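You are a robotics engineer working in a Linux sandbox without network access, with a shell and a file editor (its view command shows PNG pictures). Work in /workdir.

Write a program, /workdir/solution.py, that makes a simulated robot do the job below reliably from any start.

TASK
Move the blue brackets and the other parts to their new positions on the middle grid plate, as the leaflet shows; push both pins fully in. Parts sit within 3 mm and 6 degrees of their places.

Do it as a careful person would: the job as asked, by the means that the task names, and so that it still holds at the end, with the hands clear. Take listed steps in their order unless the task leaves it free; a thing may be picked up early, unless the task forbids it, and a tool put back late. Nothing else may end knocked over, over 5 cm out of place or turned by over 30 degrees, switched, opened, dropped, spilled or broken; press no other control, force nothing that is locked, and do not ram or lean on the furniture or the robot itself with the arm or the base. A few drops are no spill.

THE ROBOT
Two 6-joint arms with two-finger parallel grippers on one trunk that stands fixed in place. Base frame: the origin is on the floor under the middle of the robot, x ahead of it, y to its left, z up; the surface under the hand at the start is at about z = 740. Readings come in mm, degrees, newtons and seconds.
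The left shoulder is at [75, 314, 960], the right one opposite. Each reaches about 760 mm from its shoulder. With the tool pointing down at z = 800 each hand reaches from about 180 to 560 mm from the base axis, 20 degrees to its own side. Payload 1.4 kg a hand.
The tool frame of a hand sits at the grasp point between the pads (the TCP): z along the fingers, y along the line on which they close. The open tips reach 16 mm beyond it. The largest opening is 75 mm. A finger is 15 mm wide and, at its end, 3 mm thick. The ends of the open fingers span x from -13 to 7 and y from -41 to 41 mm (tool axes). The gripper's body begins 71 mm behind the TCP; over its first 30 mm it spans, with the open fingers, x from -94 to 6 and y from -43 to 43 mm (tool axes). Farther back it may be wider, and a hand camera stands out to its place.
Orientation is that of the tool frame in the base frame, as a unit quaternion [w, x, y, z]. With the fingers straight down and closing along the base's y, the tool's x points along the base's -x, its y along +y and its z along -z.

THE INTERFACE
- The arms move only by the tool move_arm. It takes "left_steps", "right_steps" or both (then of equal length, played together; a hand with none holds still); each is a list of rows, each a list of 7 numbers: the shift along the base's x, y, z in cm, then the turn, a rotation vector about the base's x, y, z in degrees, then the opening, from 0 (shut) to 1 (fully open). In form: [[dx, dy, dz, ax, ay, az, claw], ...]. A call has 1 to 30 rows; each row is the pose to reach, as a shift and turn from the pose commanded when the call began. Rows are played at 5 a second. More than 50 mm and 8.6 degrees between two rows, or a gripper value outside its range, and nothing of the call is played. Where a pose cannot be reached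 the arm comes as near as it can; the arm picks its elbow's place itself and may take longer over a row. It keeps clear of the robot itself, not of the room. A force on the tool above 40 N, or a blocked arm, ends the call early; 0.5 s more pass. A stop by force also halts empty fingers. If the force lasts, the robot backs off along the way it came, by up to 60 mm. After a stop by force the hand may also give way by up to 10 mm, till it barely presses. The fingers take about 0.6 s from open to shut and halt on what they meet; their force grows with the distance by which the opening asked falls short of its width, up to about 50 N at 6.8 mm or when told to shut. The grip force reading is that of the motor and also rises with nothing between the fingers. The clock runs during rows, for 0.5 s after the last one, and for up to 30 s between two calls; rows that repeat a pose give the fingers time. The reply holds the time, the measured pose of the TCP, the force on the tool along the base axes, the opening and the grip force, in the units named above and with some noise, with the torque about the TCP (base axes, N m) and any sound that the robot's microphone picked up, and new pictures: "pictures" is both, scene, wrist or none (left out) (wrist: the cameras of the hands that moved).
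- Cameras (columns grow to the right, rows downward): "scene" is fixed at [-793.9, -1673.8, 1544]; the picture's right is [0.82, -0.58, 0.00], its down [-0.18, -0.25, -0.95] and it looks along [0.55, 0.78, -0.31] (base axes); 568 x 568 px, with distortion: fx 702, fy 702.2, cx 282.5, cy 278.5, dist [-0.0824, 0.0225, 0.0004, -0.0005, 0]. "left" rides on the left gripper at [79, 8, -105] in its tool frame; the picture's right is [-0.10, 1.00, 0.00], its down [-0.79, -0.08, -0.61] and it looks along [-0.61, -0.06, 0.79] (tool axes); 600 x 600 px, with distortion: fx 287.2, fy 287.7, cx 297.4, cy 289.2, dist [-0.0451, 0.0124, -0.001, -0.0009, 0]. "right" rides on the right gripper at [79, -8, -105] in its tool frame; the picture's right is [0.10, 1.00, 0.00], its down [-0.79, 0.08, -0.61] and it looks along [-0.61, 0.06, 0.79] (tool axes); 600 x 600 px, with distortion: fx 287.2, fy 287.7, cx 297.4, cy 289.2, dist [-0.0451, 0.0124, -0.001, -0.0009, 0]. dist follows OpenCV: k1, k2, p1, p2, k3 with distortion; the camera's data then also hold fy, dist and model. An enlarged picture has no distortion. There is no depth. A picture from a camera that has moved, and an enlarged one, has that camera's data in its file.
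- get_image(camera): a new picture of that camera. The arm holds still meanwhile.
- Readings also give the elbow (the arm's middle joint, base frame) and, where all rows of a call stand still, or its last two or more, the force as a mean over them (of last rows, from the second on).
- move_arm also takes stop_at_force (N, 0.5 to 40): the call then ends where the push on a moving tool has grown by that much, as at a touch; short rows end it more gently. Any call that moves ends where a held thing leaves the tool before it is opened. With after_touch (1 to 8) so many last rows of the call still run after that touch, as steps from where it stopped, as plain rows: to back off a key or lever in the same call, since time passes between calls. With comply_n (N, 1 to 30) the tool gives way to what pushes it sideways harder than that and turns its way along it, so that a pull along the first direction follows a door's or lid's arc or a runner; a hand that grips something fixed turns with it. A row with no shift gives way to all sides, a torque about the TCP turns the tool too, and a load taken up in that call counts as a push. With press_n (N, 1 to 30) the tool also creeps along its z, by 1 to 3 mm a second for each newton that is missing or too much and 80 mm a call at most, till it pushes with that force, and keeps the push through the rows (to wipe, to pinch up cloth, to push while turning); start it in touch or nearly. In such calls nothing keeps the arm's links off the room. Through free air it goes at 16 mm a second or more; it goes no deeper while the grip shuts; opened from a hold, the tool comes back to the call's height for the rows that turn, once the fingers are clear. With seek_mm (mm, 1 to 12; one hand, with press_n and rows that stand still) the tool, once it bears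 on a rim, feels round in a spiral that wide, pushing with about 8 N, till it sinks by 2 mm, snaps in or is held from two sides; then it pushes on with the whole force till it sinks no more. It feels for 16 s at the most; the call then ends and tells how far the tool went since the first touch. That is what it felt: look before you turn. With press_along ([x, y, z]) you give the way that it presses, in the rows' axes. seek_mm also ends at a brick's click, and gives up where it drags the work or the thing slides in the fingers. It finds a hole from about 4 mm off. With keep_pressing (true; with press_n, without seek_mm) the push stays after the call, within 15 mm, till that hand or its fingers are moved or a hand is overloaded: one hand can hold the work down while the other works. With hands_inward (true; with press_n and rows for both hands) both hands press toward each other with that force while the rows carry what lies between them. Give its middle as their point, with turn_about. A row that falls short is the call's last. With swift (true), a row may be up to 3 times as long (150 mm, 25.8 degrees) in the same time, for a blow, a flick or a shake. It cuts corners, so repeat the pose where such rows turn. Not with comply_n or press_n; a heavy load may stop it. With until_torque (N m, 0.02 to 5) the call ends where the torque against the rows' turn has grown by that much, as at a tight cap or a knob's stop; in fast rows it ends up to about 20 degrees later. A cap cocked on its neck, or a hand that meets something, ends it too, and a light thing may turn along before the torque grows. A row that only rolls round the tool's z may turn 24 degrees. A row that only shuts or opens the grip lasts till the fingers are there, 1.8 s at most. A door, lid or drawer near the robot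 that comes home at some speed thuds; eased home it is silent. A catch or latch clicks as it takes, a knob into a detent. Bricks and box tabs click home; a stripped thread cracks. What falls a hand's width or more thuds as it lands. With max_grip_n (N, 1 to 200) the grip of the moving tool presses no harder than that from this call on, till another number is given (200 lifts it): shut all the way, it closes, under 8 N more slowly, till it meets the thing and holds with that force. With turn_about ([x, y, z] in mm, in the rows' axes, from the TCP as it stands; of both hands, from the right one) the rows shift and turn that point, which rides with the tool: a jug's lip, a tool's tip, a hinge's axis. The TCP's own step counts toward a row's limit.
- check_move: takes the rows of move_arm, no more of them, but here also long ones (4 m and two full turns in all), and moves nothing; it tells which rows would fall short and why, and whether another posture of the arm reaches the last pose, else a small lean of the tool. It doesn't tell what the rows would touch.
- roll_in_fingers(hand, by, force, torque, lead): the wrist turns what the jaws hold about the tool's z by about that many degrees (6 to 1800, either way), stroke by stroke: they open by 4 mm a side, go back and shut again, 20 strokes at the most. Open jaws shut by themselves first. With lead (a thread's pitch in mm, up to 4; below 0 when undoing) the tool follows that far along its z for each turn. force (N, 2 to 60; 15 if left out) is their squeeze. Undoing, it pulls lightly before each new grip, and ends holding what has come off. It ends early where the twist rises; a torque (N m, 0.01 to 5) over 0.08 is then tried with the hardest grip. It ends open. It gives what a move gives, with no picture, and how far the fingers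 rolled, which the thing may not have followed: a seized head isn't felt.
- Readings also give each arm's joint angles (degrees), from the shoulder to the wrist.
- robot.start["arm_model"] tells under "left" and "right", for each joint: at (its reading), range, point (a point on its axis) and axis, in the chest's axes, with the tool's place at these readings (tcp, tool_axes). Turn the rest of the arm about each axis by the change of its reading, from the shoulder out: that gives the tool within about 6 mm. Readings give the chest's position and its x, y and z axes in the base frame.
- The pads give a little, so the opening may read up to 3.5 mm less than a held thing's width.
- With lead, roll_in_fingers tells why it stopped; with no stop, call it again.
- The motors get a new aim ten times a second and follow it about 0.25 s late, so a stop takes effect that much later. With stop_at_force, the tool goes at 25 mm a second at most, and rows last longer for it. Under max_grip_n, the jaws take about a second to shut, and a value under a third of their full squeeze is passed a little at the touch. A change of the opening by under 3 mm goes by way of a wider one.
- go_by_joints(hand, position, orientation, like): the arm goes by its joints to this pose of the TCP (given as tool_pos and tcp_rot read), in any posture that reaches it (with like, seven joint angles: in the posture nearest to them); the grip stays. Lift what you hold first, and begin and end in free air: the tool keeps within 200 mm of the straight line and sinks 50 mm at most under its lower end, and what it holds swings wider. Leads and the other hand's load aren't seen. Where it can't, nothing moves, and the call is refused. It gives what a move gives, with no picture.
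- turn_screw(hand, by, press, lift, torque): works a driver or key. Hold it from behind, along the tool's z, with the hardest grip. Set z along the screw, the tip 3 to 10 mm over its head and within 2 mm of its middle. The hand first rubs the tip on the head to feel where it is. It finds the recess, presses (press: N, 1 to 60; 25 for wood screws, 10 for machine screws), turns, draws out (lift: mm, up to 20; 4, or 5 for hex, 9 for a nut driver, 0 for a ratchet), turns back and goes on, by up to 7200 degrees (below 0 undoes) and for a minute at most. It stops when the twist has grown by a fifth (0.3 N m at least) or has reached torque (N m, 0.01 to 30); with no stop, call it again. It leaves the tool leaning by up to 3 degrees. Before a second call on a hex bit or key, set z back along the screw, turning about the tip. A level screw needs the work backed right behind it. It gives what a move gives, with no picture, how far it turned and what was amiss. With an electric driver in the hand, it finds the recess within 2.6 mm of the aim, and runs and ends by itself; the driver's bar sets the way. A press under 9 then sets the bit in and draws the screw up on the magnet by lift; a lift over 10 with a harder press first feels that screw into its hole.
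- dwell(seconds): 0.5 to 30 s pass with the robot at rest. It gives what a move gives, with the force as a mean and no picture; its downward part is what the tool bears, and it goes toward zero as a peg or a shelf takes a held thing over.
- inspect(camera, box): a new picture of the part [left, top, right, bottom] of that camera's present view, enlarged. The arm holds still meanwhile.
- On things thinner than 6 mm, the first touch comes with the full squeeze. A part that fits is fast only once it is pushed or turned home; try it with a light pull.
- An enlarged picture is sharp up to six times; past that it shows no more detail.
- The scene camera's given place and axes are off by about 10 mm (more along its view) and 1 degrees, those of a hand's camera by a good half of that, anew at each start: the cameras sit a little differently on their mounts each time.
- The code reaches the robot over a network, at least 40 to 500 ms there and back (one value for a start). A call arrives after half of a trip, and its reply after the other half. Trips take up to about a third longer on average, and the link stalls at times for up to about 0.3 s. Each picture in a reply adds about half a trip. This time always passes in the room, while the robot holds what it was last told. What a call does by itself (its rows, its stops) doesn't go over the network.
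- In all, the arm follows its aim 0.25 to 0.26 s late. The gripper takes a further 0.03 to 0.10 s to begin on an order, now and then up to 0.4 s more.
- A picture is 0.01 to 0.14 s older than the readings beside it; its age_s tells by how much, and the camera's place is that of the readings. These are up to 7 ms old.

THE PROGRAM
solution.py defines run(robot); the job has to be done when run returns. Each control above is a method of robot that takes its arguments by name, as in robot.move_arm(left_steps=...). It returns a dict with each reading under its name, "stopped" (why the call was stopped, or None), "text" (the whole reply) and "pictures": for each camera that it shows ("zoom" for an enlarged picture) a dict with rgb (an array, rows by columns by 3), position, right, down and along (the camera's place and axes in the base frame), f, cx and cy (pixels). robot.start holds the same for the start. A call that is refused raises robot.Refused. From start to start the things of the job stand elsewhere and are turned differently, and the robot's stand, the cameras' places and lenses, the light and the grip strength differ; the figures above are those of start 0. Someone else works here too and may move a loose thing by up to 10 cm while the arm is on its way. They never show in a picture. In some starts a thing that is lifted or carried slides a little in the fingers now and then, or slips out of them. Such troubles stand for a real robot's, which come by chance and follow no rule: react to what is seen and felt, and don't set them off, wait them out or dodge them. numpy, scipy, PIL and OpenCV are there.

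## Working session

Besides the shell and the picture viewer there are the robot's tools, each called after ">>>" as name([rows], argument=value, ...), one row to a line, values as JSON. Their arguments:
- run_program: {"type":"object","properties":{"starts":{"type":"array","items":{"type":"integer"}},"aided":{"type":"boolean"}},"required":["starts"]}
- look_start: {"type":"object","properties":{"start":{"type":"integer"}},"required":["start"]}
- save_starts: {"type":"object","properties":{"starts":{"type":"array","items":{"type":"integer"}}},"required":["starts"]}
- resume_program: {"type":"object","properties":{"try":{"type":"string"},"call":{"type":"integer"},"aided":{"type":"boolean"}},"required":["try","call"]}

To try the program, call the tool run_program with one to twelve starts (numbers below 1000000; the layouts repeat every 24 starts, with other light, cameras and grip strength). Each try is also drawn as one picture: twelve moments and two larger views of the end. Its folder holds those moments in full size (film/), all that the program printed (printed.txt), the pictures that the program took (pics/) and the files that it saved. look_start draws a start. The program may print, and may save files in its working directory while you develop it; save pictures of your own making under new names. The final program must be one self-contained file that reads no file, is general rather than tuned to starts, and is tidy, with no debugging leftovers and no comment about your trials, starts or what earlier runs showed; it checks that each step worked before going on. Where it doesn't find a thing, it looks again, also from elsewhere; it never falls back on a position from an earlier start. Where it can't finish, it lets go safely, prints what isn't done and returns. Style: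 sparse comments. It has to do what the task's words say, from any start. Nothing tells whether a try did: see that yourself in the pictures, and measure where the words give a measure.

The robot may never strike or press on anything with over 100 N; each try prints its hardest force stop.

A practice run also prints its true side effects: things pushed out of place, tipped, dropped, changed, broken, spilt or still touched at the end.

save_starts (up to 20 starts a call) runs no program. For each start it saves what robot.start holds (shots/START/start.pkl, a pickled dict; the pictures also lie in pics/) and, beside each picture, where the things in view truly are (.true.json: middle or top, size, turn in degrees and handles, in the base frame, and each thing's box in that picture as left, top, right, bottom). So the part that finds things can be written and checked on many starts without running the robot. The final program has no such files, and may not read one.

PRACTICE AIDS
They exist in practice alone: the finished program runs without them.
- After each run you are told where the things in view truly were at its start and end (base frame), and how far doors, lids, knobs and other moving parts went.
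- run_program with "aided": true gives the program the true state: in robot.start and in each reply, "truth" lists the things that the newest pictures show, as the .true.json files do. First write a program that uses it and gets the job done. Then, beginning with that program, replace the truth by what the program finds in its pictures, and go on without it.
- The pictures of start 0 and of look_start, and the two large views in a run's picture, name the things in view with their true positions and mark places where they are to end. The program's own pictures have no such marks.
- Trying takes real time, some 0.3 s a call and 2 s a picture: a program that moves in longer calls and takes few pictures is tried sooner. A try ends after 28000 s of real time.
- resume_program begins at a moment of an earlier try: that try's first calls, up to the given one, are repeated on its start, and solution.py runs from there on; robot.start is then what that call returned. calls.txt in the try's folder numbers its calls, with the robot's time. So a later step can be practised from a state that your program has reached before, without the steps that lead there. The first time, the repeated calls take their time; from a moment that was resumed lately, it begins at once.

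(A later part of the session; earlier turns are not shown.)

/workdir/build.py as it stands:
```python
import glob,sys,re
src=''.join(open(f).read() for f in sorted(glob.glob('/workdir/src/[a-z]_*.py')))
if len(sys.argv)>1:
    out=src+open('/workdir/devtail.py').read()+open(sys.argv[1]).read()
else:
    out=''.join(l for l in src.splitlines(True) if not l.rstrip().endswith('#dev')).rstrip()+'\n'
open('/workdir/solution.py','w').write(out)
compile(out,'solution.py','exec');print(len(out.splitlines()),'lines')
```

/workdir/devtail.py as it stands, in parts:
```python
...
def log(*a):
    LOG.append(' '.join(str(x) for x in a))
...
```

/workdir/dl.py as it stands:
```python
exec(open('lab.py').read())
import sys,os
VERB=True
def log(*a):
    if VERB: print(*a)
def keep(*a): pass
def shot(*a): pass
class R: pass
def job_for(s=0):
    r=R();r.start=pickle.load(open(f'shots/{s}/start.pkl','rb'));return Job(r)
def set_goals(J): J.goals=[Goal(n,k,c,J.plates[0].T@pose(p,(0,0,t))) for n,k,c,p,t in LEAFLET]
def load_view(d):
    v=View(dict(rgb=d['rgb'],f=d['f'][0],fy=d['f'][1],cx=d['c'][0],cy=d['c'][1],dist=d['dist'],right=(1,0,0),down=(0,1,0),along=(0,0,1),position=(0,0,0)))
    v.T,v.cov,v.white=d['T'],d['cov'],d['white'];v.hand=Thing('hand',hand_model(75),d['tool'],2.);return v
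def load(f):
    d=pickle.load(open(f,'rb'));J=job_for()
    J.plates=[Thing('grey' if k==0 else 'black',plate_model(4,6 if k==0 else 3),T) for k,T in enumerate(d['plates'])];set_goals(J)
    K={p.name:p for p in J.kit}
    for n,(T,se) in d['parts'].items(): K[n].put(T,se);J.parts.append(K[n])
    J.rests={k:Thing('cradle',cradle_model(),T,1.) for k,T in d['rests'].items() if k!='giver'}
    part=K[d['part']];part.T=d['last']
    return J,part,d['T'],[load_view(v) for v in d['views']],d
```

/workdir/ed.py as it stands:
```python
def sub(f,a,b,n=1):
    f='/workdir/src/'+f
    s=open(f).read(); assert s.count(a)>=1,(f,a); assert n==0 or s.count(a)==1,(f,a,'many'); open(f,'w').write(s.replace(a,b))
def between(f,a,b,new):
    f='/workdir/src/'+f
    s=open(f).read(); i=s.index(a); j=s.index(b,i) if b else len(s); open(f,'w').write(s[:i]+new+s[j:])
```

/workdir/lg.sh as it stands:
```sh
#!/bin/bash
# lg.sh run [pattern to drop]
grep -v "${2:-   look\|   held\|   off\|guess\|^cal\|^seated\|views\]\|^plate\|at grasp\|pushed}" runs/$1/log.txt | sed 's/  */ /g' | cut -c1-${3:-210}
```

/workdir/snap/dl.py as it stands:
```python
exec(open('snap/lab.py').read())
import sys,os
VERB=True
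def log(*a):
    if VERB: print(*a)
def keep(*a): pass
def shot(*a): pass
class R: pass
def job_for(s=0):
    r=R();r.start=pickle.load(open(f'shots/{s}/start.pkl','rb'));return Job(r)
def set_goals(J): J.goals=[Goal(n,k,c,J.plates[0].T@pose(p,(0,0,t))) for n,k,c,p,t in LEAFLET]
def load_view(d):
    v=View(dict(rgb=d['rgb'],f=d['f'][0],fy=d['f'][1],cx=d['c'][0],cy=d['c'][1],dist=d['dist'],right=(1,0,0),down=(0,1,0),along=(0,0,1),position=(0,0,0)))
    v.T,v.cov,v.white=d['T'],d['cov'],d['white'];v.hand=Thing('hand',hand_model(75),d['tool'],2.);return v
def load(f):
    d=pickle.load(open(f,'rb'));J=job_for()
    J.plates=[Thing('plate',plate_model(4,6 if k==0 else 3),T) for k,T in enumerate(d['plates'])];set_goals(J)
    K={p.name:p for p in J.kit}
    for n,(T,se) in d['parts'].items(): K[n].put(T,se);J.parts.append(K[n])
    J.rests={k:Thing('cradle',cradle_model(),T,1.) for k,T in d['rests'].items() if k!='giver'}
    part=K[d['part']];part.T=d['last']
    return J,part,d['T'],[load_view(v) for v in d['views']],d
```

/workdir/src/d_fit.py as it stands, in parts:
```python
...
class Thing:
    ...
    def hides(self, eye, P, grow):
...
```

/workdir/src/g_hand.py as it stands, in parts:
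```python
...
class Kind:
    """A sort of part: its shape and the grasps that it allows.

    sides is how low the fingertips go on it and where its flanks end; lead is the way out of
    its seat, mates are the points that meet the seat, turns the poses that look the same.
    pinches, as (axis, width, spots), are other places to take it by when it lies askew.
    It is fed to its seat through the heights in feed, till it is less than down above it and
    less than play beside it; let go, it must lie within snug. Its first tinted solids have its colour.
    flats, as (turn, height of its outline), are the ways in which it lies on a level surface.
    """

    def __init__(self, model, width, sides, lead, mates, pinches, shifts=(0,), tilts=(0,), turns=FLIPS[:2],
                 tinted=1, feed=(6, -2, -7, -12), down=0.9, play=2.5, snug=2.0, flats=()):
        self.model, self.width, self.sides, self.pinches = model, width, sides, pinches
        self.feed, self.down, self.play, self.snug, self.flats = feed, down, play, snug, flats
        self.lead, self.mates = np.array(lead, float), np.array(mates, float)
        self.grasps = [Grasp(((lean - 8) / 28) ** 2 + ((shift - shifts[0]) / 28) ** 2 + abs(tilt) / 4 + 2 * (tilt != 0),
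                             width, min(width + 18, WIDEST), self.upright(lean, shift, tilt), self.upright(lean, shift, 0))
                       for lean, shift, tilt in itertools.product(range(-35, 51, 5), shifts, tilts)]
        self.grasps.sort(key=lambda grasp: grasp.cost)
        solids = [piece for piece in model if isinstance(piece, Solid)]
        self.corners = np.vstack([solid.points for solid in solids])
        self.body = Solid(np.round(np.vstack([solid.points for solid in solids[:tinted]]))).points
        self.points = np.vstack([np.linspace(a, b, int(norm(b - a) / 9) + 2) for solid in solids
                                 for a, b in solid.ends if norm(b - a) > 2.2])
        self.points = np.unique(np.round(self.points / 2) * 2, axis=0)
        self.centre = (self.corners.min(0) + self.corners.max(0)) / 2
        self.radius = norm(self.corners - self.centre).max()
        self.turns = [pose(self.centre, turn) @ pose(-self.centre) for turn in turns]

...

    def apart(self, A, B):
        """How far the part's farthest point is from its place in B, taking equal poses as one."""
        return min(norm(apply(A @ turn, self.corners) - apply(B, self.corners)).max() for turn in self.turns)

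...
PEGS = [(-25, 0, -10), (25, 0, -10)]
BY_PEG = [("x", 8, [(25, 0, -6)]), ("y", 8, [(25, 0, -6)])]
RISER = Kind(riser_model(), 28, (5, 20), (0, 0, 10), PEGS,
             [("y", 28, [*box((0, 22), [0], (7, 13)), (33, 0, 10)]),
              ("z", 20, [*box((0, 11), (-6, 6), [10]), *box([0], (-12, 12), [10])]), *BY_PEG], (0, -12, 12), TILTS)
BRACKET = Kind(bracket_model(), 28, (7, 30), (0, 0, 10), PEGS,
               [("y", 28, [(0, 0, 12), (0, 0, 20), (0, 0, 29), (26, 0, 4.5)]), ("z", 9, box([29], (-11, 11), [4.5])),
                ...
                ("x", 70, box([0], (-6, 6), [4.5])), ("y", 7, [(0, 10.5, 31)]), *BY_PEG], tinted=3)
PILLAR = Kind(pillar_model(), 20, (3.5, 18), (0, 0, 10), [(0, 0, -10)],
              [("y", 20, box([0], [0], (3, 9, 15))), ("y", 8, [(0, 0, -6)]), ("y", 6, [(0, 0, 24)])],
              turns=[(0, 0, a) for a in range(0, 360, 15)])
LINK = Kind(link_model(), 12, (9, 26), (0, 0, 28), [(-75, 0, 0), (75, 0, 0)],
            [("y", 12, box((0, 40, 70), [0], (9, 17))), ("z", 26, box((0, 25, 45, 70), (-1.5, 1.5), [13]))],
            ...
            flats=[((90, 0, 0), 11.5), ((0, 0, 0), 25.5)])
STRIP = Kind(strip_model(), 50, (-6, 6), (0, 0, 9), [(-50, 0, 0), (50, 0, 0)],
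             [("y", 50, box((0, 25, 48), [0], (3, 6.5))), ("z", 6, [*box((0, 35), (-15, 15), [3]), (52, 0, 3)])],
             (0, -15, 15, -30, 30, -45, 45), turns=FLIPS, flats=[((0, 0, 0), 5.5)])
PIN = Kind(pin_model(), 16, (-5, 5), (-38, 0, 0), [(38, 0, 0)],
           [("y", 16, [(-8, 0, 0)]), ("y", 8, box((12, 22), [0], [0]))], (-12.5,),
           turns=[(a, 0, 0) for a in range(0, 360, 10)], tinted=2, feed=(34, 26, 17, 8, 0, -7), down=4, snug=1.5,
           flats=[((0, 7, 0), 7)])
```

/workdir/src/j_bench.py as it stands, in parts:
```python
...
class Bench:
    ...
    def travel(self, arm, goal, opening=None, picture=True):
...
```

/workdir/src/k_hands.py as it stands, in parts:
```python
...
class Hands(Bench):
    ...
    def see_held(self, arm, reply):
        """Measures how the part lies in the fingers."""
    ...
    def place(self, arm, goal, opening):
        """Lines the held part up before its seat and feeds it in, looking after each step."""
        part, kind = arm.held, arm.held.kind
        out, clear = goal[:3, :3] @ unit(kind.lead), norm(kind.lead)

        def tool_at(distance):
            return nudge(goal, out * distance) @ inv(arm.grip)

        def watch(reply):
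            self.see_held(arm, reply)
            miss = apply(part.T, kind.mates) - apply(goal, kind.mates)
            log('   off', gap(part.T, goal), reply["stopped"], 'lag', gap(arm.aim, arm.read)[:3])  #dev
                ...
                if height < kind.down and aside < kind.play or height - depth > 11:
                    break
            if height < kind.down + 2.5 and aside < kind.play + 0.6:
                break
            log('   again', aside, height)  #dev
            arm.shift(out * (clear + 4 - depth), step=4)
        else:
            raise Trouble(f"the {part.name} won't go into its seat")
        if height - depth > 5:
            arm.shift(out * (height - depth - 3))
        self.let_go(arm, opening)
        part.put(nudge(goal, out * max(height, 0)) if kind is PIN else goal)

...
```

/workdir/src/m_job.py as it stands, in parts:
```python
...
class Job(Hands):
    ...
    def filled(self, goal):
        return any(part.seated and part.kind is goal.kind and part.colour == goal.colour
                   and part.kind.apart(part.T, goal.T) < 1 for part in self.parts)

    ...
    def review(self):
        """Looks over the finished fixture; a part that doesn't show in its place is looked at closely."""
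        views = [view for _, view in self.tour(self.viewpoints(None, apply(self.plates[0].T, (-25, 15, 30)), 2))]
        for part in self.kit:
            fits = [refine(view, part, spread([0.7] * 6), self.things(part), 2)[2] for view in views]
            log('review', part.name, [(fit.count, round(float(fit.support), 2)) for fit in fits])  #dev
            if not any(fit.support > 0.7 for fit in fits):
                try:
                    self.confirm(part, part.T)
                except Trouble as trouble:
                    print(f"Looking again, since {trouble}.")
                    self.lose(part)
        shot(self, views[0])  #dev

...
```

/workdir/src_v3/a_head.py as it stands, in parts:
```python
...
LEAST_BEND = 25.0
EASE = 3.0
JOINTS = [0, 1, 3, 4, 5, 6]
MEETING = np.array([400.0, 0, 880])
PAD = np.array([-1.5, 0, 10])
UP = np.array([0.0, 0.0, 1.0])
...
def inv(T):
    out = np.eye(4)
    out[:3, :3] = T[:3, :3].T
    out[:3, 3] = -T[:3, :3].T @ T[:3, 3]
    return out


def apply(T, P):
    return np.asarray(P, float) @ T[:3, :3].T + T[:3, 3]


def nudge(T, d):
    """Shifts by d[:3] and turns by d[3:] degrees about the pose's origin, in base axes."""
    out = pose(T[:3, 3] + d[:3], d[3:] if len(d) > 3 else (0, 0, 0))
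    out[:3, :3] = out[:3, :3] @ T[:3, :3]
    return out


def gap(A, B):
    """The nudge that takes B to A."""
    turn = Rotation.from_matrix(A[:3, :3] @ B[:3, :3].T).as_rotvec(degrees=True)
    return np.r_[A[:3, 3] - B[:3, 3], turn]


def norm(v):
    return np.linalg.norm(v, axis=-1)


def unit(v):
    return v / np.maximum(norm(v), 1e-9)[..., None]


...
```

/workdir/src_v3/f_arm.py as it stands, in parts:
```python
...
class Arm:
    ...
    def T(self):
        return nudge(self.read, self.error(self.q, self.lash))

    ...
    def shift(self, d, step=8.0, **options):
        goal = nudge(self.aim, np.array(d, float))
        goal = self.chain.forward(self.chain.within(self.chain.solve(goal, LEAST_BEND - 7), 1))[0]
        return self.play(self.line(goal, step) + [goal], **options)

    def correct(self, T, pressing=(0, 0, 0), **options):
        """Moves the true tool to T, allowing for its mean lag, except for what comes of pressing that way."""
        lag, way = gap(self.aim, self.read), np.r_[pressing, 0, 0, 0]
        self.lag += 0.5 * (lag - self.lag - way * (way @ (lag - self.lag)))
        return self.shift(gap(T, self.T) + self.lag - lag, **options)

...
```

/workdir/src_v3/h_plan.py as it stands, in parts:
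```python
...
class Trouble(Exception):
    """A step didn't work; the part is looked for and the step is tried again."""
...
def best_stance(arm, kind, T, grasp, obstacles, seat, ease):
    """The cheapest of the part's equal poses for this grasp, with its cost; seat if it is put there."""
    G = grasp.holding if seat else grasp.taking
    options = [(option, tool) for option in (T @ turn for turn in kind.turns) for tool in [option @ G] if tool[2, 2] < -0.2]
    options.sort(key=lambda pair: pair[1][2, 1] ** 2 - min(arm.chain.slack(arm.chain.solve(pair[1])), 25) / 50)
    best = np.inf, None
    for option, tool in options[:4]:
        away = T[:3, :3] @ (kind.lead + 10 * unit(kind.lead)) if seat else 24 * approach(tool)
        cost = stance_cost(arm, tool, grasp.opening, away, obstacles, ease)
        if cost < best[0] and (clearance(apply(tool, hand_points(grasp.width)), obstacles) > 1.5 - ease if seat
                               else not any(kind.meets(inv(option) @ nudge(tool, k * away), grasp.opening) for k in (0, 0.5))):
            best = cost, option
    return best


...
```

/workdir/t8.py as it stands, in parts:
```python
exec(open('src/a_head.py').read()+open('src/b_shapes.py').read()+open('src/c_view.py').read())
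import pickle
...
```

View /workdir/o.png

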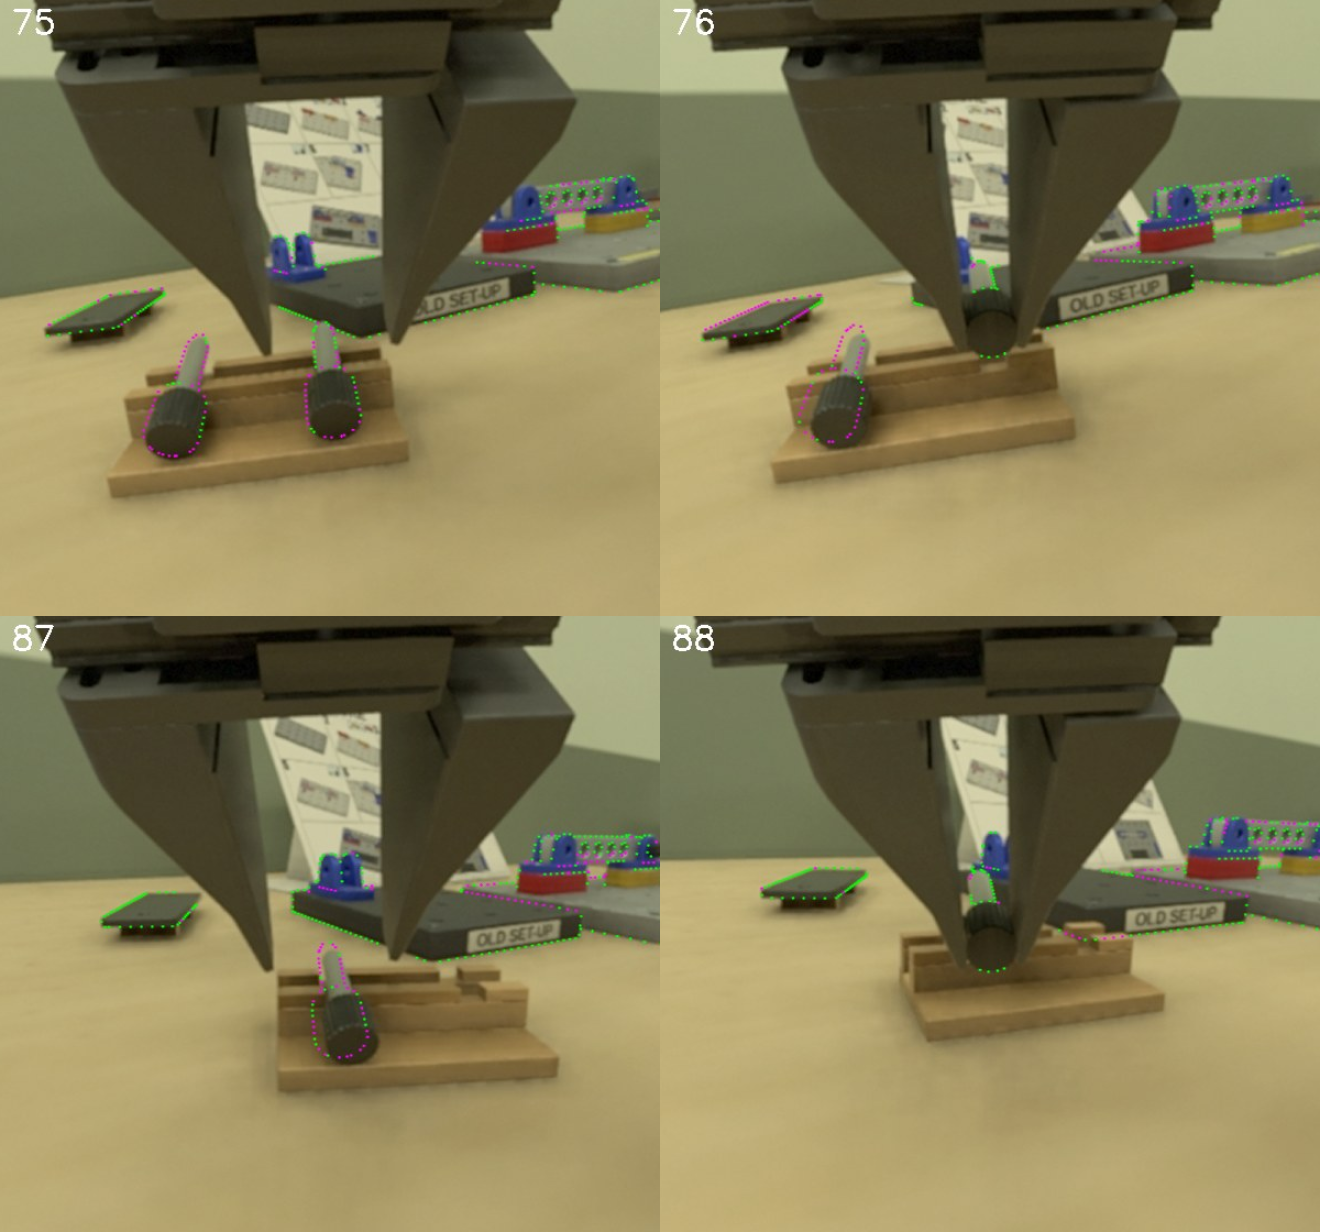

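```bash
cd /workdir; python3 - <<'EOF'
import pickle,numpy as np
np.set_printoptions(precision=1,suppress=True,linewidth=170)
C=pickle.load(open('runs/020_start114/calls.pkl','rb'))
for i in list(range(217,225))+list(range(242,251)):
    n,kw,rep,p=C[i]
    h='left'
    rows=kw.get('left_steps')
    print(i+1,n,len(rows) if rows else kw.keys(),np.array(rows[-1])*[10,10,10,1,1,1,75] if rows else '',rep.get(h+'_tool_pos'),rep.get(h+'_contact_force'),rep.get('left_gripper_width'),rep.get('left_finger_force'))
print(C[247][2]['text'][:900])
EOF
ls runs/020_start114 | grep -v "^s[0-9]\|^k[0-9]"; ls runs/020_start114/pics | wc -l; grep -h "cradle" -o runs/0*/printed.txt | wc -l
```

```text
218 move_arm 23 [-143.3  390.5 -130.    -0.2  -16.4  -25.3   34. ] [343.5, 444.3, 790.7] [0.6, 0.5, -1.6] 34.6 0.1
219 move_arm 4 [ -0.2   1.2 -17.7   0.3  -1.2  -0.3  34. ] [343.3, 446.2, 774.3] [-0.6, -0.4, 1.8] 34.6 0.0
220 move_arm 4 [  0.4  -0.6 -10.8  -0.1  -0.2  -0.   34. ] [343.4, 444.6, 763.7] [-0.5, 0.5, 3.2] 34.6 0.1
221 move_arm 5 [0. 0. 0. 0. 0. 0. 0.] [343.8, 443.9, 763.2] [-2.5, -1.1, 3.3] 14.4 58.9
222 move_arm 7 [ 0. -0. 22. -0.  0. -0.  0.] [344.1, 443.8, 784.3] [-0.3, 0.3, -1.2] 14.4 59.1
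223 move_arm 30 [ 119.4 -453.1   59.5   -9.4   18.3   22.1    0. ] [462.2, -7.5, 845.8] [0.2, -0.2, 1.0] 14.3 59.0
224 move_arm 3 [ -0.4   0.3 -31.2   0.    0.   -0.    0. ] [462.1, -7.4, 814.3] [0.1, 0.0, 1.3] 14.3 59.0
225 move_arm 5 [10.1 -3.5  0.8 -0.4  1.9  0.   0. ] [474.0, -11.2, 815.0] [-2.8, 1.7, -0.3] 14.3 58.6
243 move_arm 30 [-119.7  492.7 -130.   -10.1  -13.3   -7.1   34. ] [364.0, 494.0, 792.7] [0.0, -0.5, 1.0] 33.8 0.2
244 move_arm 4 [ -3.9  -4.5 -19.4   0.3   1.    2.2  34. ] [360.8, 488.1, 773.9] [-0.9, 0.1, 1.7] 33.8 0.0
245 move_arm 4 [  0.5  -2.  -10.7  -0.1   0.4   0.3  34. ] [362.0, 486.5, 764.4] [-1.2, -0.6, 2.6] 33.8 0.1
246 move_arm 2 [-0.4 -0.1 -0.7 -0.   0.2  0.2 34. ] [362.3, 486.5, 763.8] [-2.5, -1.1, 6.4] 33.6 0.1
247 move_arm 2 [-0.5 -0.1 -0.4 -0.   0.1  0.  34. ] [362.5, 486.5, 763.8] [-1.1, 1.0, 5.6] 33.6 0.0
248 move_arm 5 [0. 0. 0. 0. 0. 0. 0.] [362.7, 486.9, 762.8] [-0.9, -1.2, 1.7] 14.6 58.9
249 move_arm 7 [ 0. -0. 22. -0.  0. -0.  0.] [360.4, 485.9, 781.1] [0.1, -0.2, -1.4] 14.6 59.1
250 move_arm 26 [ 104.  -346.1   29.8    8.5   14.9   21.5    0. ] [463.8, 139.8, 813.1] [1.1, -0.2, 1.5] 14.5 59.3
251 move_arm 5 [ 9.9 -1.8  0.5 -0.1  0.2  0.3  0. ] [474.8, 137.6, 813.6] [-2.7, 0.9, -0.1] 14.5 59.1
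t: 818.1
left_tool_pos: [362.7, 486.9, 762.8]
left_tcp_rot: [0.334, 0.171, 0.921, -0.106]
left_contact_force: [-0.9, -1.2, 1.7]
left_mean force: [-0.97, -0.21, 1.91]
left_ft_torque: [0.03, -0.04, -0.03]
left_gripper_width: 14.6
left_finger_force: 58.9
left_joint angles: [-43.8, 30.7, 0.0, 125.0, 9.2, 51.3, -59.5]
left_elbow: [171.8, 405.6, 1188.1]
right_tool_pos: [285.2, -448.1, 977.2]
right_tcp_rot: [-0.001, -0.001, 1.0, -0.007]
right_contact_force: [-0.4, 0.5, 0.1]
right_mean force: [0.08, 0.05, 0.1]
right_ft_torque: [0.01, -0.03, 0.0]
right_gripper_width: 74.9
right_finger_force: 0.1
right_joint angles: [-28.4, 7.4, 0.0, 97.4, 74.9, 90.7, -28.5]
right_elbow: [104.5, -325.0, 1218.1]
left joints allow a turn about the tool's z of: [50.0, -190.0]
chest position: [0.0, -0.1, 960.0]
chest axes: [[1.0, 0.0, 0.0], [0.0, 1.0, 0.0], [0.0, 0.0, 1.0]]
calls.pkl
calls.txt
film
film.png
log.txt
pics
printed.txt
solution.py
446
0
```

```bash
cd /workdir; for s in 98 101 115 114; do echo == $s; ./lg.sh 020_start$s | sed -n '/^review yellow/,$p' | grep -v kept | cut -c1-130 | head -22; done
```

```text
== 98
review yellow riser [(75, 0.93), (72, 0.96)]
review red riser [(60, 1.0), (43, 0.98)]
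review first bracket [(147, 0.89), (197, 0.93)]
review second bracket [(117, 0.92), (92, 0.79)]
review link [(272, 0.96), (236, 0.97)]
review first pin [(45, 0.96), (59, 1.0)]
review second pin [(40, 0.95), (38, 0.79)]
review third bracket [(176, 0.94), (0, 0.0)]
review first pillar [(11, 0.0), (25, 0.96)]
review second pillar [(9, 0.0), (9, 0.0)]
 confirm second pillar 17 1.0 [ 0.5 0.1 0.4 -0.1 0.2 0. ]
review strip [(265, 0.95), (235, 0.95)] [shot 114]
== 101
review yellow riser [(67, 0.97), (43, 1.0)]
review red riser [(64, 0.95), (36, 1.0)]
review first bracket [(202, 0.25), (142, 0.37)]
 confirm first bracket 411 0.22 [0.2 0. 0. 0. 0.3 0. ]
 confirm first bracket 425 0.34 [-0.3 -0.6 -0.6 0.4 0.1 -0.2]
review second bracket [(148, 0.93), (97, 0.87)]
review link [(265, 0.98), (247, 0.99)]
review first pin [(43, 0.95), (45, 0.98)]
review second pin [(43, 1.0), (65, 0.98)]
review third bracket [(140, 0.95), (184, 0.96)]
review first pillar [(11, 0.0), (24, 1.0)]
review second pillar [(10, 0.0), (8, 0.0)]
 confirm second pillar 37 0.86 [-0.2 0.2 0.5 -0. 0.6 -0. ]
review strip [(275, 0.97), (249, 0.96)] [shot 157]
first bracket -> third bracket left c3.2 w9 at[ 29. -11. 4.5] from [462.2 -71.5 774.6] z[ 0.6 0.3 -0.7] tilt-0 to MEET right w28 a
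 there 180 0.84 [-0.2 -0.1 -0.1 0.4 0. 0.3] [shot 159]
 shut [-0.3 -1.5 1.3 0. -0.1 -0.2] [-1.2 3.3 1.1] 8.5 for 9
 now c3.2 w9 at[ 29. -11. 4.5] from [463.2 -71.7 787.3] z[ 0.6 0.3 -0.7] tilt-1 to MEET right w28 at [ 0. 0. 14.]
 shut [-0.4 0.4 -0.3 0. 0. 0.1] [-1.7 -0.4 1. ] 27.9 for 28
 confirm first bracket 398 1.0 [ 0.4 -0. 0.1 -0. 0. 0.4]
review yellow riser [(79, 0.92), (65, 1.0)]
review red riser [(58, 1.0), (41, 1.0)]
== 115
review yellow riser [(76, 0.93), (71, 0.97)]
review red riser [(59, 1.0), (43, 0.98)]
review first bracket [(119, 0.89), (95, 0.75)]
review second bracket [(146, 0.88), (196, 0.93)]
review link [(272, 0.92), (235, 0.94)]
review first pin [(40, 0.93), (38, 0.79)]
review second pin [(45, 0.98), (61, 0.98)]
review third bracket [(182, 0.91), (0, 0.0)]
review first pillar [(9, 0.0), (9, 0.0)]
 confirm first pillar 22 1.0 [ 0.7 0.2 0.5 -0.1 0.1 0. ]
review second pillar [(11, 0.0), (25, 0.84)]
review strip [(266, 0.94), (235, 0.96)] [shot 113]
== 114
review yellow riser [(75, 0.99), (58, 0.98)]
review red riser [(56, 1.0), (58, 1.0)]
review first bracket [(98, 0.88), (122, 0.93)]
review second bracket [(174, 0.91), (130, 0.95)]
review link [(276, 0.93), (238, 0.87)]
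review first pin [(32, 0.97), (34, 0.91)]
review second pin [(47, 1.0), (36, 0.97)]
review third bracket [(88, 1.0), (169, 0.88)]
review first pillar [(7, 0.0), (17, 0.94)]
review second pillar [(17, 0.76), (16, 0.94)]
review strip [(253, 0.91), (230, 0.88)] [shot 132]
```

```bash
cd /workdir; python3 - <<'EOF'
from ed import *
sub('g_hand.py',"""lead is the way out of
    its seat, mates""","""lead is how far it goes into
    its seat, mates""")
sub('g_hand.py',"self.lead, self.mates = np.array(lead, float), np.array(mates, float)","self.lead, self.mates = lead, np.array(mates, float)")
sub('g_hand.py',"(5, 20), (0, 0, 10), PEGS","(5, 20), 10, PEGS")
sub('g_hand.py',"(7, 30), (0, 0, 10), PEGS","(7, 30), 10, PEGS")
sub('g_hand.py',"(3.5, 18), (0, 0, 10), [(0","(3.5, 18), 10, [(0")
sub('g_hand.py',"(9, 26), (0, 0, 28), [","(9, 26), 28, [")
sub('g_hand.py',"(-6, 6), (0, 0, 9), [","(-6, 6), 9, [")
sub('g_hand.py',"(-5, 5), (-38, 0, 0), [","(-5, 5), 38, [")
sub('g_hand.py',"""    def apart(self, A, B):""","""    def way_out(self, seat):
        return -seat[:3, 0] if self is PIN else UP

    def apart(self, A, B):""")
sub('h_plan.py',"away = T[:3, :3] @ (kind.lead + 10 * unit(kind.lead)) if seat","away = (kind.lead + 10) * kind.way_out(T) if seat")
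sub('f_arm.py',"""        self.lag += 0.5 * (lag - self.lag - way * (way @ (lag - self.lag)))
""","""        self.lag = np.clip(self.lag + 0.5 * (lag - self.lag - way * (way @ (lag - self.lag))), -MOST_LAG, MOST_LAG)
""")
sub('a_head.py',"EASE = 3.0\n","EASE = 3.0\nMOST_LAG = np.array([8, 8, 12, 3, 3, 3])\n")
between('k_hands.py',"        out, clear = goal[:3, :3] @ unit","        if height - depth > 5:","""        out, clear = kind.way_out(goal), kind.lead + 3

        def tool_at(distance):
            return nudge(goal, out * distance) @ inv(arm.grip)

        def go(distance, pressing=(0, 0, 0)):
            reply = arm.correct(tool_at(distance), pressing, step=3, picture=True)
            self.see_held(arm, reply)
            miss = apply(part.T, kind.mates) - apply(goal, kind.mates)
            log('   off', gap(part.T, goal), reply["stopped"], 'lag', gap(arm.aim, arm.read)[:3])  #dev
            return np.inf if reply["stopped"] else norm(np.cross(miss, out)).max(), (miss @ out).max()

        self.see_held(arm, self.travel(arm, tool_at(clear + 11)))
        for _ in range(4):
            depth = clear
            for _ in range(4):
                aside, height = go(clear)
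                if aside < 2 and height < clear + 4 or aside == np.inf:
                    break
            for k, deeper in enumerate(kind.feed):
                if aside > 6 or height - depth > 11 or height < kind.down and aside < kind.play:
                    break
                depth = deeper
                aside, height = go(depth, out * (k > 0))
            if height < kind.down + 2.5 and aside < kind.play + 0.6:
                break
            log('   again', aside, height)  #dev
            arm.shift(out * (clear + 1 - depth + 8 * (aside > 6)), step=4)
        else:
            raise Trouble(f"the {part.name} won't go into its seat")
""")
between('m_job.py',"        for part in self.kit:\n            fits","            fits = [refine","""        for part in reversed(self.kit):
            if part.kind is PILLAR and self.filled(self.goals[-1]):
                continue
""")
sub('m_job.py','''        """Looks over the finished fixture; a part that doesn't show in its place is looked at closely."""''','''        """Looks over the finished fixture, where the strip vouches for the pillars that it hides."""''')
EOF
grep -n "lead" src/*.py; grep -h "lag \[" runs/020_start{98,115,114}/log.txt runs/019_start24/log.txt| sed 's/.*lag \[//;s/\].*//' | python3 -c "
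import sys,numpy as np
a=np.array([list(map(float,l.split())) for l in sys.stdin]);print(len(a),np.percentile(a,[0,1,5,50,95,99,100],axis=0).round(1))"
```

```text
src/g_hand.py:60:    sides is how low the fingertips go on it and where its flanks end; lead is how far it goes into
src/g_hand.py:68:    def __init__(self, model, width, sides, lead, mates, pinches, shifts=(0,), tilts=(0,), turns=FLIPS[:2],
src/g_hand.py:72:        self.lead, self.mates = lead, np.array(mates, float)
src/h_plan.py:59:        away = (kind.lead + 10) * kind.way_out(T) if seat else 24 * approach(tool)
src/k_hands.py:101:        out, clear = kind.way_out(goal), kind.lead + 3
308 [[ -3.1  -4.  -10.3]
 [ -2.5  -3.6  -7.7]
 [ -1.5  -2.8  -6.8]
 [  0.5  -0.2  -0.5]
 [  3.6   2.6   2.9]
 [ 11.5   3.    4.3]
 [ 15.2   4.6   5.1]]
```

```bash
cd /workdir; python3 build.py opt0.py; python3 x1.py strip 2 5 18; python3 x1.py "first pin" 1
```

```text
1916 lines
2 yaw-32 l c4.8 w50 at[-45.    0.    2.8] from [707. 442. 752.] z[ 0.6 -0.4 -0.6] tilt0 to MEET right w50 at [30.  -0.   2.2] bend27 5s
5 yaw-34 l c3.8 w50 at[48.   0.   6.5] from [653. 468. 758.] z[ 0.6 -0.4 -0.7] tilt0 to MEET right w50 at [-30.    0.    3.6] bend41 4s
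18 yaw-22 l c4.1 w50 at[49.5  0.   0.4] from [645. 491. 758.] z[ 0.5 -0.2 -0.9] tilt0 to [445.   65.  784.2] bend32 6s
1 yaw2 l c0.4 w16 at[-12.5   0.    3.2] from [375.3 320.6 760.8] z[ 0.7  0.  -0.7] tilt0 to [531. -10. 802.] bend147 0s
```

>>> run_program(starts=[121,125,140,131,134,135])

```text
start 121: the program ran to its end; ended at 1166 s after 384 calls; force stops 0; side effects: none; picture: runs/021_start121/film.png
truly, at the start (base frame, mm): fork bracket middle [485.0, 270.0, 774.0], turned -90.0 degrees; fork bracket middle [510.0, -165.0, 774.0], turned 0.0 degrees; fork bracket middle [610.0, 345.0, 774.0], turned 0.0 degrees; riser middle [635.0, -240.0, 765.0], turned -90.0 degrees; riser middle [610.0, 245.0, 765.0], turned 0.0 degrees; rest pillar middle [485.0, -265.0, 768.0], turned -90.0 degrees; rest pillar middle [535.0, -265.0, 768.0], turned -90.0 degrees; test strip middle [693.0, 448.0, 755.0], turned 24.0 degrees; drilled link middle [471.0, -399.0, 753.0], turned 11.0 degrees; clevis pin middle [383.0, 369.0, 764.0], turned -88.0 degrees; clevis pin middle [385.0, 321.0, 764.0], turned -88.0 degrees; pin cradle middle [386.0, 345.0, 751.0], turned -88.0 degrees; strip rest middle [693.0, 448.0, 746.0], turned 24.0 degrees
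truly, at the end (base frame, mm): fork bracket middle [546.0, 140.0, 794.0], turned -90.0 degrees; fork bracket middle [546.0, -10.0, 794.0], turned 90.0 degrees; fork bracket middle [470.0, -85.0, 774.0], turned 0.0 degrees; riser middle [545.0, 140.0, 765.0], turned -90.0 degrees; riser middle [545.0, -10.0, 765.0], turned -90.0 degrees; rest pillar middle [445.0, 115.0, 768.0], turned -45.0 degrees; rest pillar middle [445.0, 15.0, 768.0], turned -45.0 degrees; test strip middle [445.0, 65.0, 781.0], turned -90.0 degrees; drilled link middle [546.0, 65.0, 802.0], turned 90.0 degrees; clevis pin middle [543.0, 140.0, 801.0], turned -90.0 degrees; clevis pin middle [542.0, -10.0, 801.0], turned -90.0 degrees; pin cradle middle [401.0, 343.0, 751.0], turned -95.0 degrees
Looking again, since the second pin is no longer where it was.
Looking again, since the fingers didn't get hold of the second pin.
All parts are in place and both pins are home.

start 125: the program ran to its end; ended at 740 s after 270 calls; force stops 0; side effects: none; picture: runs/021_start125/film.png
truly, at the start (base frame, mm): fork bracket middle [485.0, 270.0, 774.0], turned -90.0 degrees; fork bracket middle [510.0, -165.0, 774.0], turned 0.0 degrees; fork bracket middle [610.0, 345.0, 774.0], turned 0.0 degrees; riser middle [635.0, -240.0, 765.0], turned -90.0 degrees; riser middle [610.0, 245.0, 765.0], turned 0.0 degrees; rest pillar middle [485.0, -265.0, 768.0], turned -90.0 degrees; rest pillar middle [535.0, -265.0, 768.0], turned -90.0 degrees; test strip middle [653.0, 468.0, 755.0], turned -34.0 degrees; drilled link middle [440.0, -402.0, 753.0], turned -25.0 degrees; clevis pin middle [451.0, 505.0, 764.0], turned -104.0 degrees; clevis pin middle [439.0, 458.0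, 764.0], turned -104.0 degrees; pin cradle middle [446.0, 481.0, 751.0], turned -104.0 degrees
truly, at the end (base frame, mm): fork bracket middle [546.0, -10.0, 794.0], turned -90.0 degrees; fork bracket middle [470.0, -85.0, 774.0], turned 0.0 degrees; fork bracket middle [546.0, 140.0, 794.0], turned -90.0 degrees; riser middle [545.0, 140.0, 765.0], turned -90.0 degrees; riser middle [545.0, -10.0, 765.0], turned -90.0 degrees; rest pillar middle [445.0, 115.0, 768.0], turned -45.0 degrees; rest pillar middle [445.0, 15.0, 768.0], turned -45.0 degrees; test strip middle [445.0, 65.0, 781.0], turned -90.0 degrees; drilled link middle [546.0, 65.0, 802.0], turned 90.0 degrees; clevis pin middle [542.0, -10.0, 801.0], turned -91.0 degrees; clevis pin middle [543.0, 140.0, 801.0], turned -91.0 degrees
All parts are in place and both pins are home.

start 140: the program ran to its end; ended at 821 s after 288 calls; force stops 0; side effects: none; picture: runs/021_start140/film.png
truly, at the start (base frame, mm): fork bracket middle [485.0, 270.0, 774.0], turned -90.0 degrees; fork bracket middle [510.0, -165.0, 774.0], turned 0.0 degrees; fork bracket middle [610.0, 345.0, 774.0], turned 0.0 degrees; riser middle [635.0, -240.0, 765.0], turned -90.0 degrees; riser middle [610.0, 245.0, 765.0], turned 0.0 degrees; rest pillar middle [485.0, -265.0, 768.0], turned -90.0 degrees; rest pillar middle [535.0, -265.0, 768.0], turned -90.0 degrees; test strip middle [699.0, 455.0, 755.0], turned -28.0 degrees; drilled link middle [451.0, -388.0, 753.0], turned 8.0 degrees; clevis pin middle [468.0, 464.0, 764.0], turned -64.0 degrees; clevis pin middle [490.0, 421.0, 764.0], turned -64.0 degrees; pin cradle middle [480.0, 443.0, 751.0], turned -64.0 degrees
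truly, at the end (base frame, mm): fork bracket middle [546.0, -10.0, 794.0], turned -90.0 degrees; fork bracket middle [470.0, -85.0, 774.0], turned 0.0 degrees; fork bracket middle [546.0, 140.0, 794.0], turned -90.0 degrees; riser middle [545.0, 140.0, 765.0], turned -90.0 degrees; riser middle [545.0, -10.0, 765.0], turned -90.0 degrees; rest pillar middle [445.0, 115.0, 768.0], turned -45.0 degrees; rest pillar middle [445.0, 15.0, 768.0], turned -45.0 degrees; test strip middle [445.0, 64.0, 781.0], turned -90.0 degrees; drilled link middle [545.0, 65.0, 802.0], turned -90.0 degrees; clevis pin middle [543.0, 140.0, 801.0], turned -90.0 degrees; clevis pin middle [542.0, -10.0, 801.0], turned -91.0 degrees; pin cradle middle [481.0, 443.0, 751.0], turned -64.0 degrees
Looking again, since the link slipped out of the fingers.
All parts are in place and both pins are home.

start 131: the program ran to its end; ended at 817 s after 272 calls; force stops 0; side effects: none; picture: runs/021_start131/film.png
truly, at the start (base frame, mm): fork bracket middle [485.0, 270.0, 774.0], turned -90.0 degrees; fork bracket middle [510.0, -165.0, 774.0], turned 0.0 degrees; fork bracket middle [610.0, 345.0, 774.0], turned 0.0 degrees; riser middle [635.0, -240.0, 765.0], turned -90.0 degrees; riser middle [610.0, 245.0, 765.0], turned 0.0 degrees; rest pillar middle [485.0, -265.0, 768.0], turned -90.0 degrees; rest pillar middle [535.0, -265.0, 768.0], turned -90.0 degrees; test strip middle [672.0, 468.0, 755.0], turned -9.0 degrees; drilled link middle [481.0, -411.0, 753.0], turned -16.0 degrees; clevis pin middle [461.0, 476.0, 764.0], turned -82.0 degrees; clevis pin middle [468.0, 429.0, 764.0], turned -82.0 degrees; pin cradle middle [466.0, 453.0, 751.0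], turned -82.0 degrees; strip rest middle [672.0, 468.0, 746.0], turned -9.0 degrees
truly, at the end (base frame, mm): fork bracket middle [546.0, 140.0, 794.0], turned -90.0 degrees; fork bracket middle [546.0, -10.0, 794.0], turned 90.0 degrees; fork bracket middle [470.0, -85.0, 774.0], turned 0.0 degrees; riser middle [545.0, 140.0, 765.0], turned -90.0 degrees; riser middle [545.0, -10.0, 765.0], turned -90.0 degrees; rest pillar middle [445.0, 115.0, 768.0], turned -45.0 degrees; rest pillar middle [445.0, 15.0, 768.0], turned -45.0 degrees; test strip middle [445.0, 65.0, 781.0], turned -90.0 degrees; drilled link middle [545.0, 65.0, 802.0], turned 90.0 degrees; clevis pin middle [543.0, 140.0, 801.0], turned -90.0 degrees; clevis pin middle [542.0, -10.0, 801.0], turned -91.0 degrees; pin cradle middle [468.0, 453.0, 751.0], turned -83.0 degrees
Looking again, since the link doesn't seem to sit in its place.
All parts are in place and both pins are home.

start 134: the program ran to its end; ended at 730 s after 264 calls; force stops 0; side effects: none; picture: runs/021_start134/film.png
truly, at the start (base frame, mm): fork bracket middle [485.0, 270.0, 774.0], turned -90.0 degrees; fork bracket middle [510.0, -165.0, 774.0], turned 0.0 degrees; fork bracket middle [610.0, 345.0, 774.0], turned 0.0 degrees; riser middle [635.0, -240.0, 765.0], turned -90.0 degrees; riser middle [610.0, 245.0, 765.0], turned 0.0 degrees; rest pillar middle [485.0, -265.0, 768.0], turned -90.0 degrees; rest pillar middle [535.0, -265.0, 768.0], turned -90.0 degrees; test strip middle [651.0, 467.0, 755.0], turned -19.0 degrees; drilled link middle [530.0, -385.0, 753.0], turned 20.0 degrees; clevis pin middle [384.0, 489.0, 764.0], turned -121.0 degrees; clevis pin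 middle [359.0, 448.0, 764.0], turned -121.0 degrees; pin cradle middle [373.0, 468.0, 751.0], turned -121.0 degrees
truly, at the end (base frame, mm): fork bracket middle [546.0, 140.0, 794.0], turned -90.0 degrees; fork bracket middle [546.0, -10.0, 794.0], turned 90.0 degrees; fork bracket middle [470.0, -85.0, 774.0], turned 0.0 degrees; riser middle [545.0, 140.0, 765.0], turned -90.0 degrees; riser middle [545.0, -10.0, 765.0], turned -90.0 degrees; rest pillar middle [445.0, 115.0, 768.0], turned -45.0 degrees; rest pillar middle [445.0, 15.0, 768.0], turned -45.0 degrees; test strip middle [445.0, 66.0, 781.0], turned -90.0 degrees; drilled link middle [546.0, 65.0, 802.0], turned 90.0 degrees; clevis pin middle [542.0, -10.0, 801.0], turned -91.0 degrees; clevis pin middle [543.0, 140.0, 801.0], turned -90.0 degrees; pin cradle middle [377.0, 465.0, 751.0], turned -120.0 degrees; strip rest middle [651.0, 467.0, 746.0], turned -19.0 degrees
All parts are in place and both pins are home.

start 135: the program ran to its end; ended at 750 s after 274 calls; force stops 0; side effects: none; picture: runs/021_start135/film.png
truly, at the start (base frame, mm): fork bracket middle [485.0, 270.0, 774.0], turned -90.0 degrees; fork bracket middle [510.0, -165.0, 774.0], turned 0.0 degrees; fork bracket middle [610.0, 345.0, 774.0], turned 0.0 degrees; riser middle [635.0, -240.0, 765.0], turned -90.0 degrees; riser middle [610.0, 245.0, 765.0], turned 0.0 degrees; rest pillar middle [485.0, -265.0, 768.0], turned -90.0 degrees; rest pillar middle [535.0, -265.0, 768.0], turned -90.0 degrees; test strip middle [676.0, 441.0, 755.0], turned -10.0 degrees; drilled link middle [495.0, -353.0, 753.0], turned -16.0 degrees; clevis pin middle [510.0, 484.0, 764.0], turned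 -100.0 degrees; clevis pin middle [502.0, 436.0, 764.0], turned -100.0 degrees; pin cradle middle [508.0, 460.0, 751.0], turned -100.0 degrees
truly, at the end (base frame, mm): fork bracket middle [546.0, 140.0, 794.0], turned -90.0 degrees; fork bracket middle [546.0, -10.0, 794.0], turned 90.0 degrees; fork bracket middle [470.0, -85.0, 774.0], turned 0.0 degrees; riser middle [545.0, 140.0, 765.0], turned -90.0 degrees; riser middle [545.0, -10.0, 765.0], turned -90.0 degrees; rest pillar middle [445.0, 115.0, 768.0], turned -59.0 degrees; rest pillar middle [445.0, 15.0, 768.0], turned -44.0 degrees; test strip middle [445.0, 64.0, 781.0], turned -90.0 degrees; drilled link middle [545.0, 65.0, 802.0], turned 90.0 degrees; clevis pin middle [543.0, 140.0, 801.0], turned -90.0 degrees; clevis pin middle [542.0, -10.0, 801.0], turned -90.0 degrees; pin cradle middle [508.0, 460.0, 751.0], turned -103.0 degrees
Looking again, since the first pillar slipped out of the fingers.
All parts are in place and both pins are home.
```

```bash
cd /workdir; cp -r src src_v4; ./lg.sh 021_start121 "   look\|guess\|^cal\|^seated\|views\]\|^plate\|flat\|  off\|pushed" | sed -n '/^link ->/,/^third bracket/p' | sed 's/(the readings.*//' | cut -c1-170 | awk '/held/{n++; if(n>2) next} !/held/{n=0} {print}' | head -80; ./lg.sh 021_start131 | grep -A8 "^link ->" | cut -c1-160
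```

```text
link -> link right c0.4 w12 at[ 0. 0. 17.2] from [ 477. -407.2 739.9] z[ 0.4 0.1 -0.9] tilt-0 to [466.2 -7.7 760. ] call 192
 there 253 0.99 [-0.1 -0.2 -0. 0.4 -0. -0.1] [shot 43]
 at grasp [-0.6 0.1 -0.1 -0.1 -0. 0.3] [-0.1 -0.3 1.3]
 shut [-0.2 1. -0.7 -0.2 -0. 0.4] [-0.9 0.2 1. ] 11.7 for 12
 held link 189 0.95 [ 0.1 -0.1 0.5 -0.1 0.8 0.1] w 11.6 F [ 0.7 -0.2 -3.2] [shot 44]
 held link 189 0.88 [-0.2 0.1 -0.1 -0.2 -0.6 0. ] w 11.6 F [ 0.6 -0.3 1.2] [shot 45]
link -> link left c1.3 w12 at[ 0. 0. 17.8] from [466.2 -7.7 760. ] z[ 0. -0.6 -0.8] tilt0 to [539.5 59.1 789. ] call 209
 there 143 0.84 [-0.3 -0.2 -0.2 -0. 0.5 1.1] [shot 54]
 at grasp [-0.9 -0.1 0.5 -0. 0. 0.1] [-1.7 0.7 0.7]
 shut [-0.9 -0.7 0.5 -0.1 0.1 -0. ] [-3.1 2.1 1.5] 11.7 for 12
 held link 160 0.94 [-1.4 -0.3 1.8 0.1 -1. 0.1] w 11.7 F [ 1. 0. -2.3] [shot 55]
 held link 161 1.0 [ 0.2 0.1 -1. -0. 0.4 -0.1] w 11.7 F [0.7 0. 0.2] [shot 56]
 confirm link 302 0.99 [-0.3 -0.5 0.2 0. -0.7 -0. ]
 [kept 32 confirm] [shot 65]
first pin -> first pin left c2.8 w8 at[13.5 0. 2.6] from [362.4 310.4 761.1] z[-0.2 -0.1 -1. ] tilt-3 to MEET right w16 at [-12.5 -2.8 1.6] call 228
 there 86 0.88 [-0.4 -0. -0.5 -0. 0.1 0.1] [shot 66]
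 at grasp [-1.4 0.4 2.8 -0. 0.5 0.1] [ 6.2 -0.3 16.1]
 shut [-3.9 0.5 3.1 -0.1 1.2 -0.1] [ 1.1 -0.6 11. ] 6.8 for 8
 held first pin 51 0.92 [ 3.7 -0.3 3.5 0.1 1.2 0. ] w 6.8 F [ 0. 0.8 -1.7] [shot 67]
 held first pin 51 0.96 [-0.3 0.1 0.6 0.1 0.3 -0.1] w 6.8 F [ 0.9 0.2 -2.3] [shot 68]
 now c2.8 w8 at[13.5 0. 2.6] from [363.2 311. 781. ] z[-0.2 -0.1 -1. ] tilt-3 to MEET right w16 at [-12.5 -1.6 2.8]
 held first pin 52 1.0 [-0.2 0. 0.4 -0. -0.2 -0.1] w 6.8 F [ 0.4 0.3 -0.6] [shot 69]
 shut [0.5 0.8 0.5 0.6 0.1 0.1] [1.6 0.7 2.3] 14.6 for 16
 held first pin 36 1.0 [-0.5 0.1 0.6 -0.4 -1.9 -0.6] w 14.6 F [1.6 0.7 2.3] [shot 74]
 held first pin 36 1.0 [-0.1 0.1 0.2 0. -0.2 -0. ] w 14.6 F [-2.4 -2.6 0.3] [shot 75]
 confirm first pin 104 1.0 [ 0.1 -0.2 -0.2 -0. 0. 0. ]
 [kept 33 confirm] [shot 83]
second pin -> second pin left c2.9 w8 at[22. 0. -3.] from [359.6 358.3 761.2] z[ 0.3 0. -1. ] tilt-0 to MEET right w16 at [-12.5 3.4 -0. ] call 266
 there 98 0.56 [-7.3 0.7 -0.9 0.2 0. -2.3] [shot 84]
TROUBLE the second pin is no longer where it was 268
 [kept 34 study]
second pin -> second pin left c2.9 w8 at[22. 0. 3.] from [336.8 359. 753.5] z[ 0.3 0.1 -0.9] tilt3 to MEET right w16 at [-12.5 -3.4 0. ] call 276
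 there 96 0.99 [-0.4 -0.4 -0.8 0.1 -0. 0.2] [shot 86]
 at grasp [-1. 0.3 0.9 -0. 0.4 0.1] [-9.1 -0.7 33.7]
 shut [ 2. 2.9 -3.8 0.8 -0.5 0.3] [-0.3 -0.1 2.1] 0.0 for 8
TROUBLE the fingers didn't get hold of the second pin 283
 [kept 35 study]
second pin -> second pin left c1.3 w16 at[-12.5 0. 3.8] from [336.2 348.1 750.3] z[ 0.6 -0.4 -0.7] tilt-12 to [523.6 133.8 802. ] call 291
 there 78 0.99 [ 0.6 -0.7 -1. -0.4 -0.9 -0.1] [shot 88]
 at grasp [ 0.4 2.2 1.1 -0.3 -0.3 0.5] [-12.9 8.3 26.1]
 shut [ 4.2 1.8 0.3 0.6 -1.3 -0.1] [-1.2 0.1 3.7] 14.4 for 16
 held second pin 28 0.96 [-1.6 -0.1 0.4 -0.9 0.4 -0.4] w 14.4 F [ 0.4 0.8 -1.5] [shot 89]
 held second pin 28 1.0 [-0.4 -0. 1.2 0.2 -0.1 0.2] w 14.4 F [0.1 0.9 1.4] [shot 90]
 confirm second pin 105 1.0 [ 0.4 0.4 -0.1 -0. 0.1 -0.1]
 [kept 36 confirm] [shot 97]
third bracket -> third bracket left c0.9 w28 at[ 0. 0. 15.6] from [597.4 340.8 760. ] z[ 0.6 0. -0.8] tilt0 to [468.3 -92.7 760. ] call 316
link -> link right c2.4 w12 at[-12. 0. 17.8] from [ 505.2 -390.3 739.8] z[ 0.8 -0.2 -0.6] tilt1 to [548.7 88.6 789. ] call 105
 there 243 1.0 [-0.5 -1.3 0.6 -0.7 0.1 -0. ] [shot 41]
 shut [ 1.2 -0.2 0. -0. -0.1 -0. ] [-0.4 0.1 -0.1] 11.8 for 12
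 confirm link 303 0.99 [-0.8 3.3 0.1 0.1 -0.6 0.2]
 [kept 20 confirm] [shot 53]
 confirm link 254 1.0 [-0.8 2.9 -0.1 -0.2 -0.4 0.1]
 [kept 21 confirm] [shot 54]
TROUBLE the link doesn't seem to sit in its place 131
 [kept 22 study]
--
link -> link left c1.0 w12 at[ 0. 0. 16.9] from [547.7 91.9 789.4] z[ 0. -0.3 -0.9] tilt-1 to [548.7 88.6 789. ] call 137
 there 148 0.99 [-0.1 -0.3 0.1 0.9 0.9 -0. ] [shot 56]
 shut [ 0.1 -1.2 -0.8 -0.1 0.2 0. ] [-4.5 1.4 0.8] 12.1 for 12
 confirm link 301 1.0 [ 0.5 0.9 0.3 0.1 -0.7 0.1]
 [kept 23 confirm] [shot 68]
first pin -> first pin left c0.4 w16 at[-12.5 0. 3.2] from [446. 447.7 760.8] z[ 0.7 0.2 -0.7] tilt2 to [537.8 13.1 802. ] call 158
 there 82 0.94 [-0.2 0.1 -0.3 0.1 -0.9 0.3] [shot 69]
 shut [ 0.2 0.1 -0.1 0.1 -0.3 -0.2] [ 0.4 -0.3 1.4] 14.5 for 16
 confirm first pin 103 1.0 [ 0.4 0.4 -0.2 0. -0. -0.2]
```

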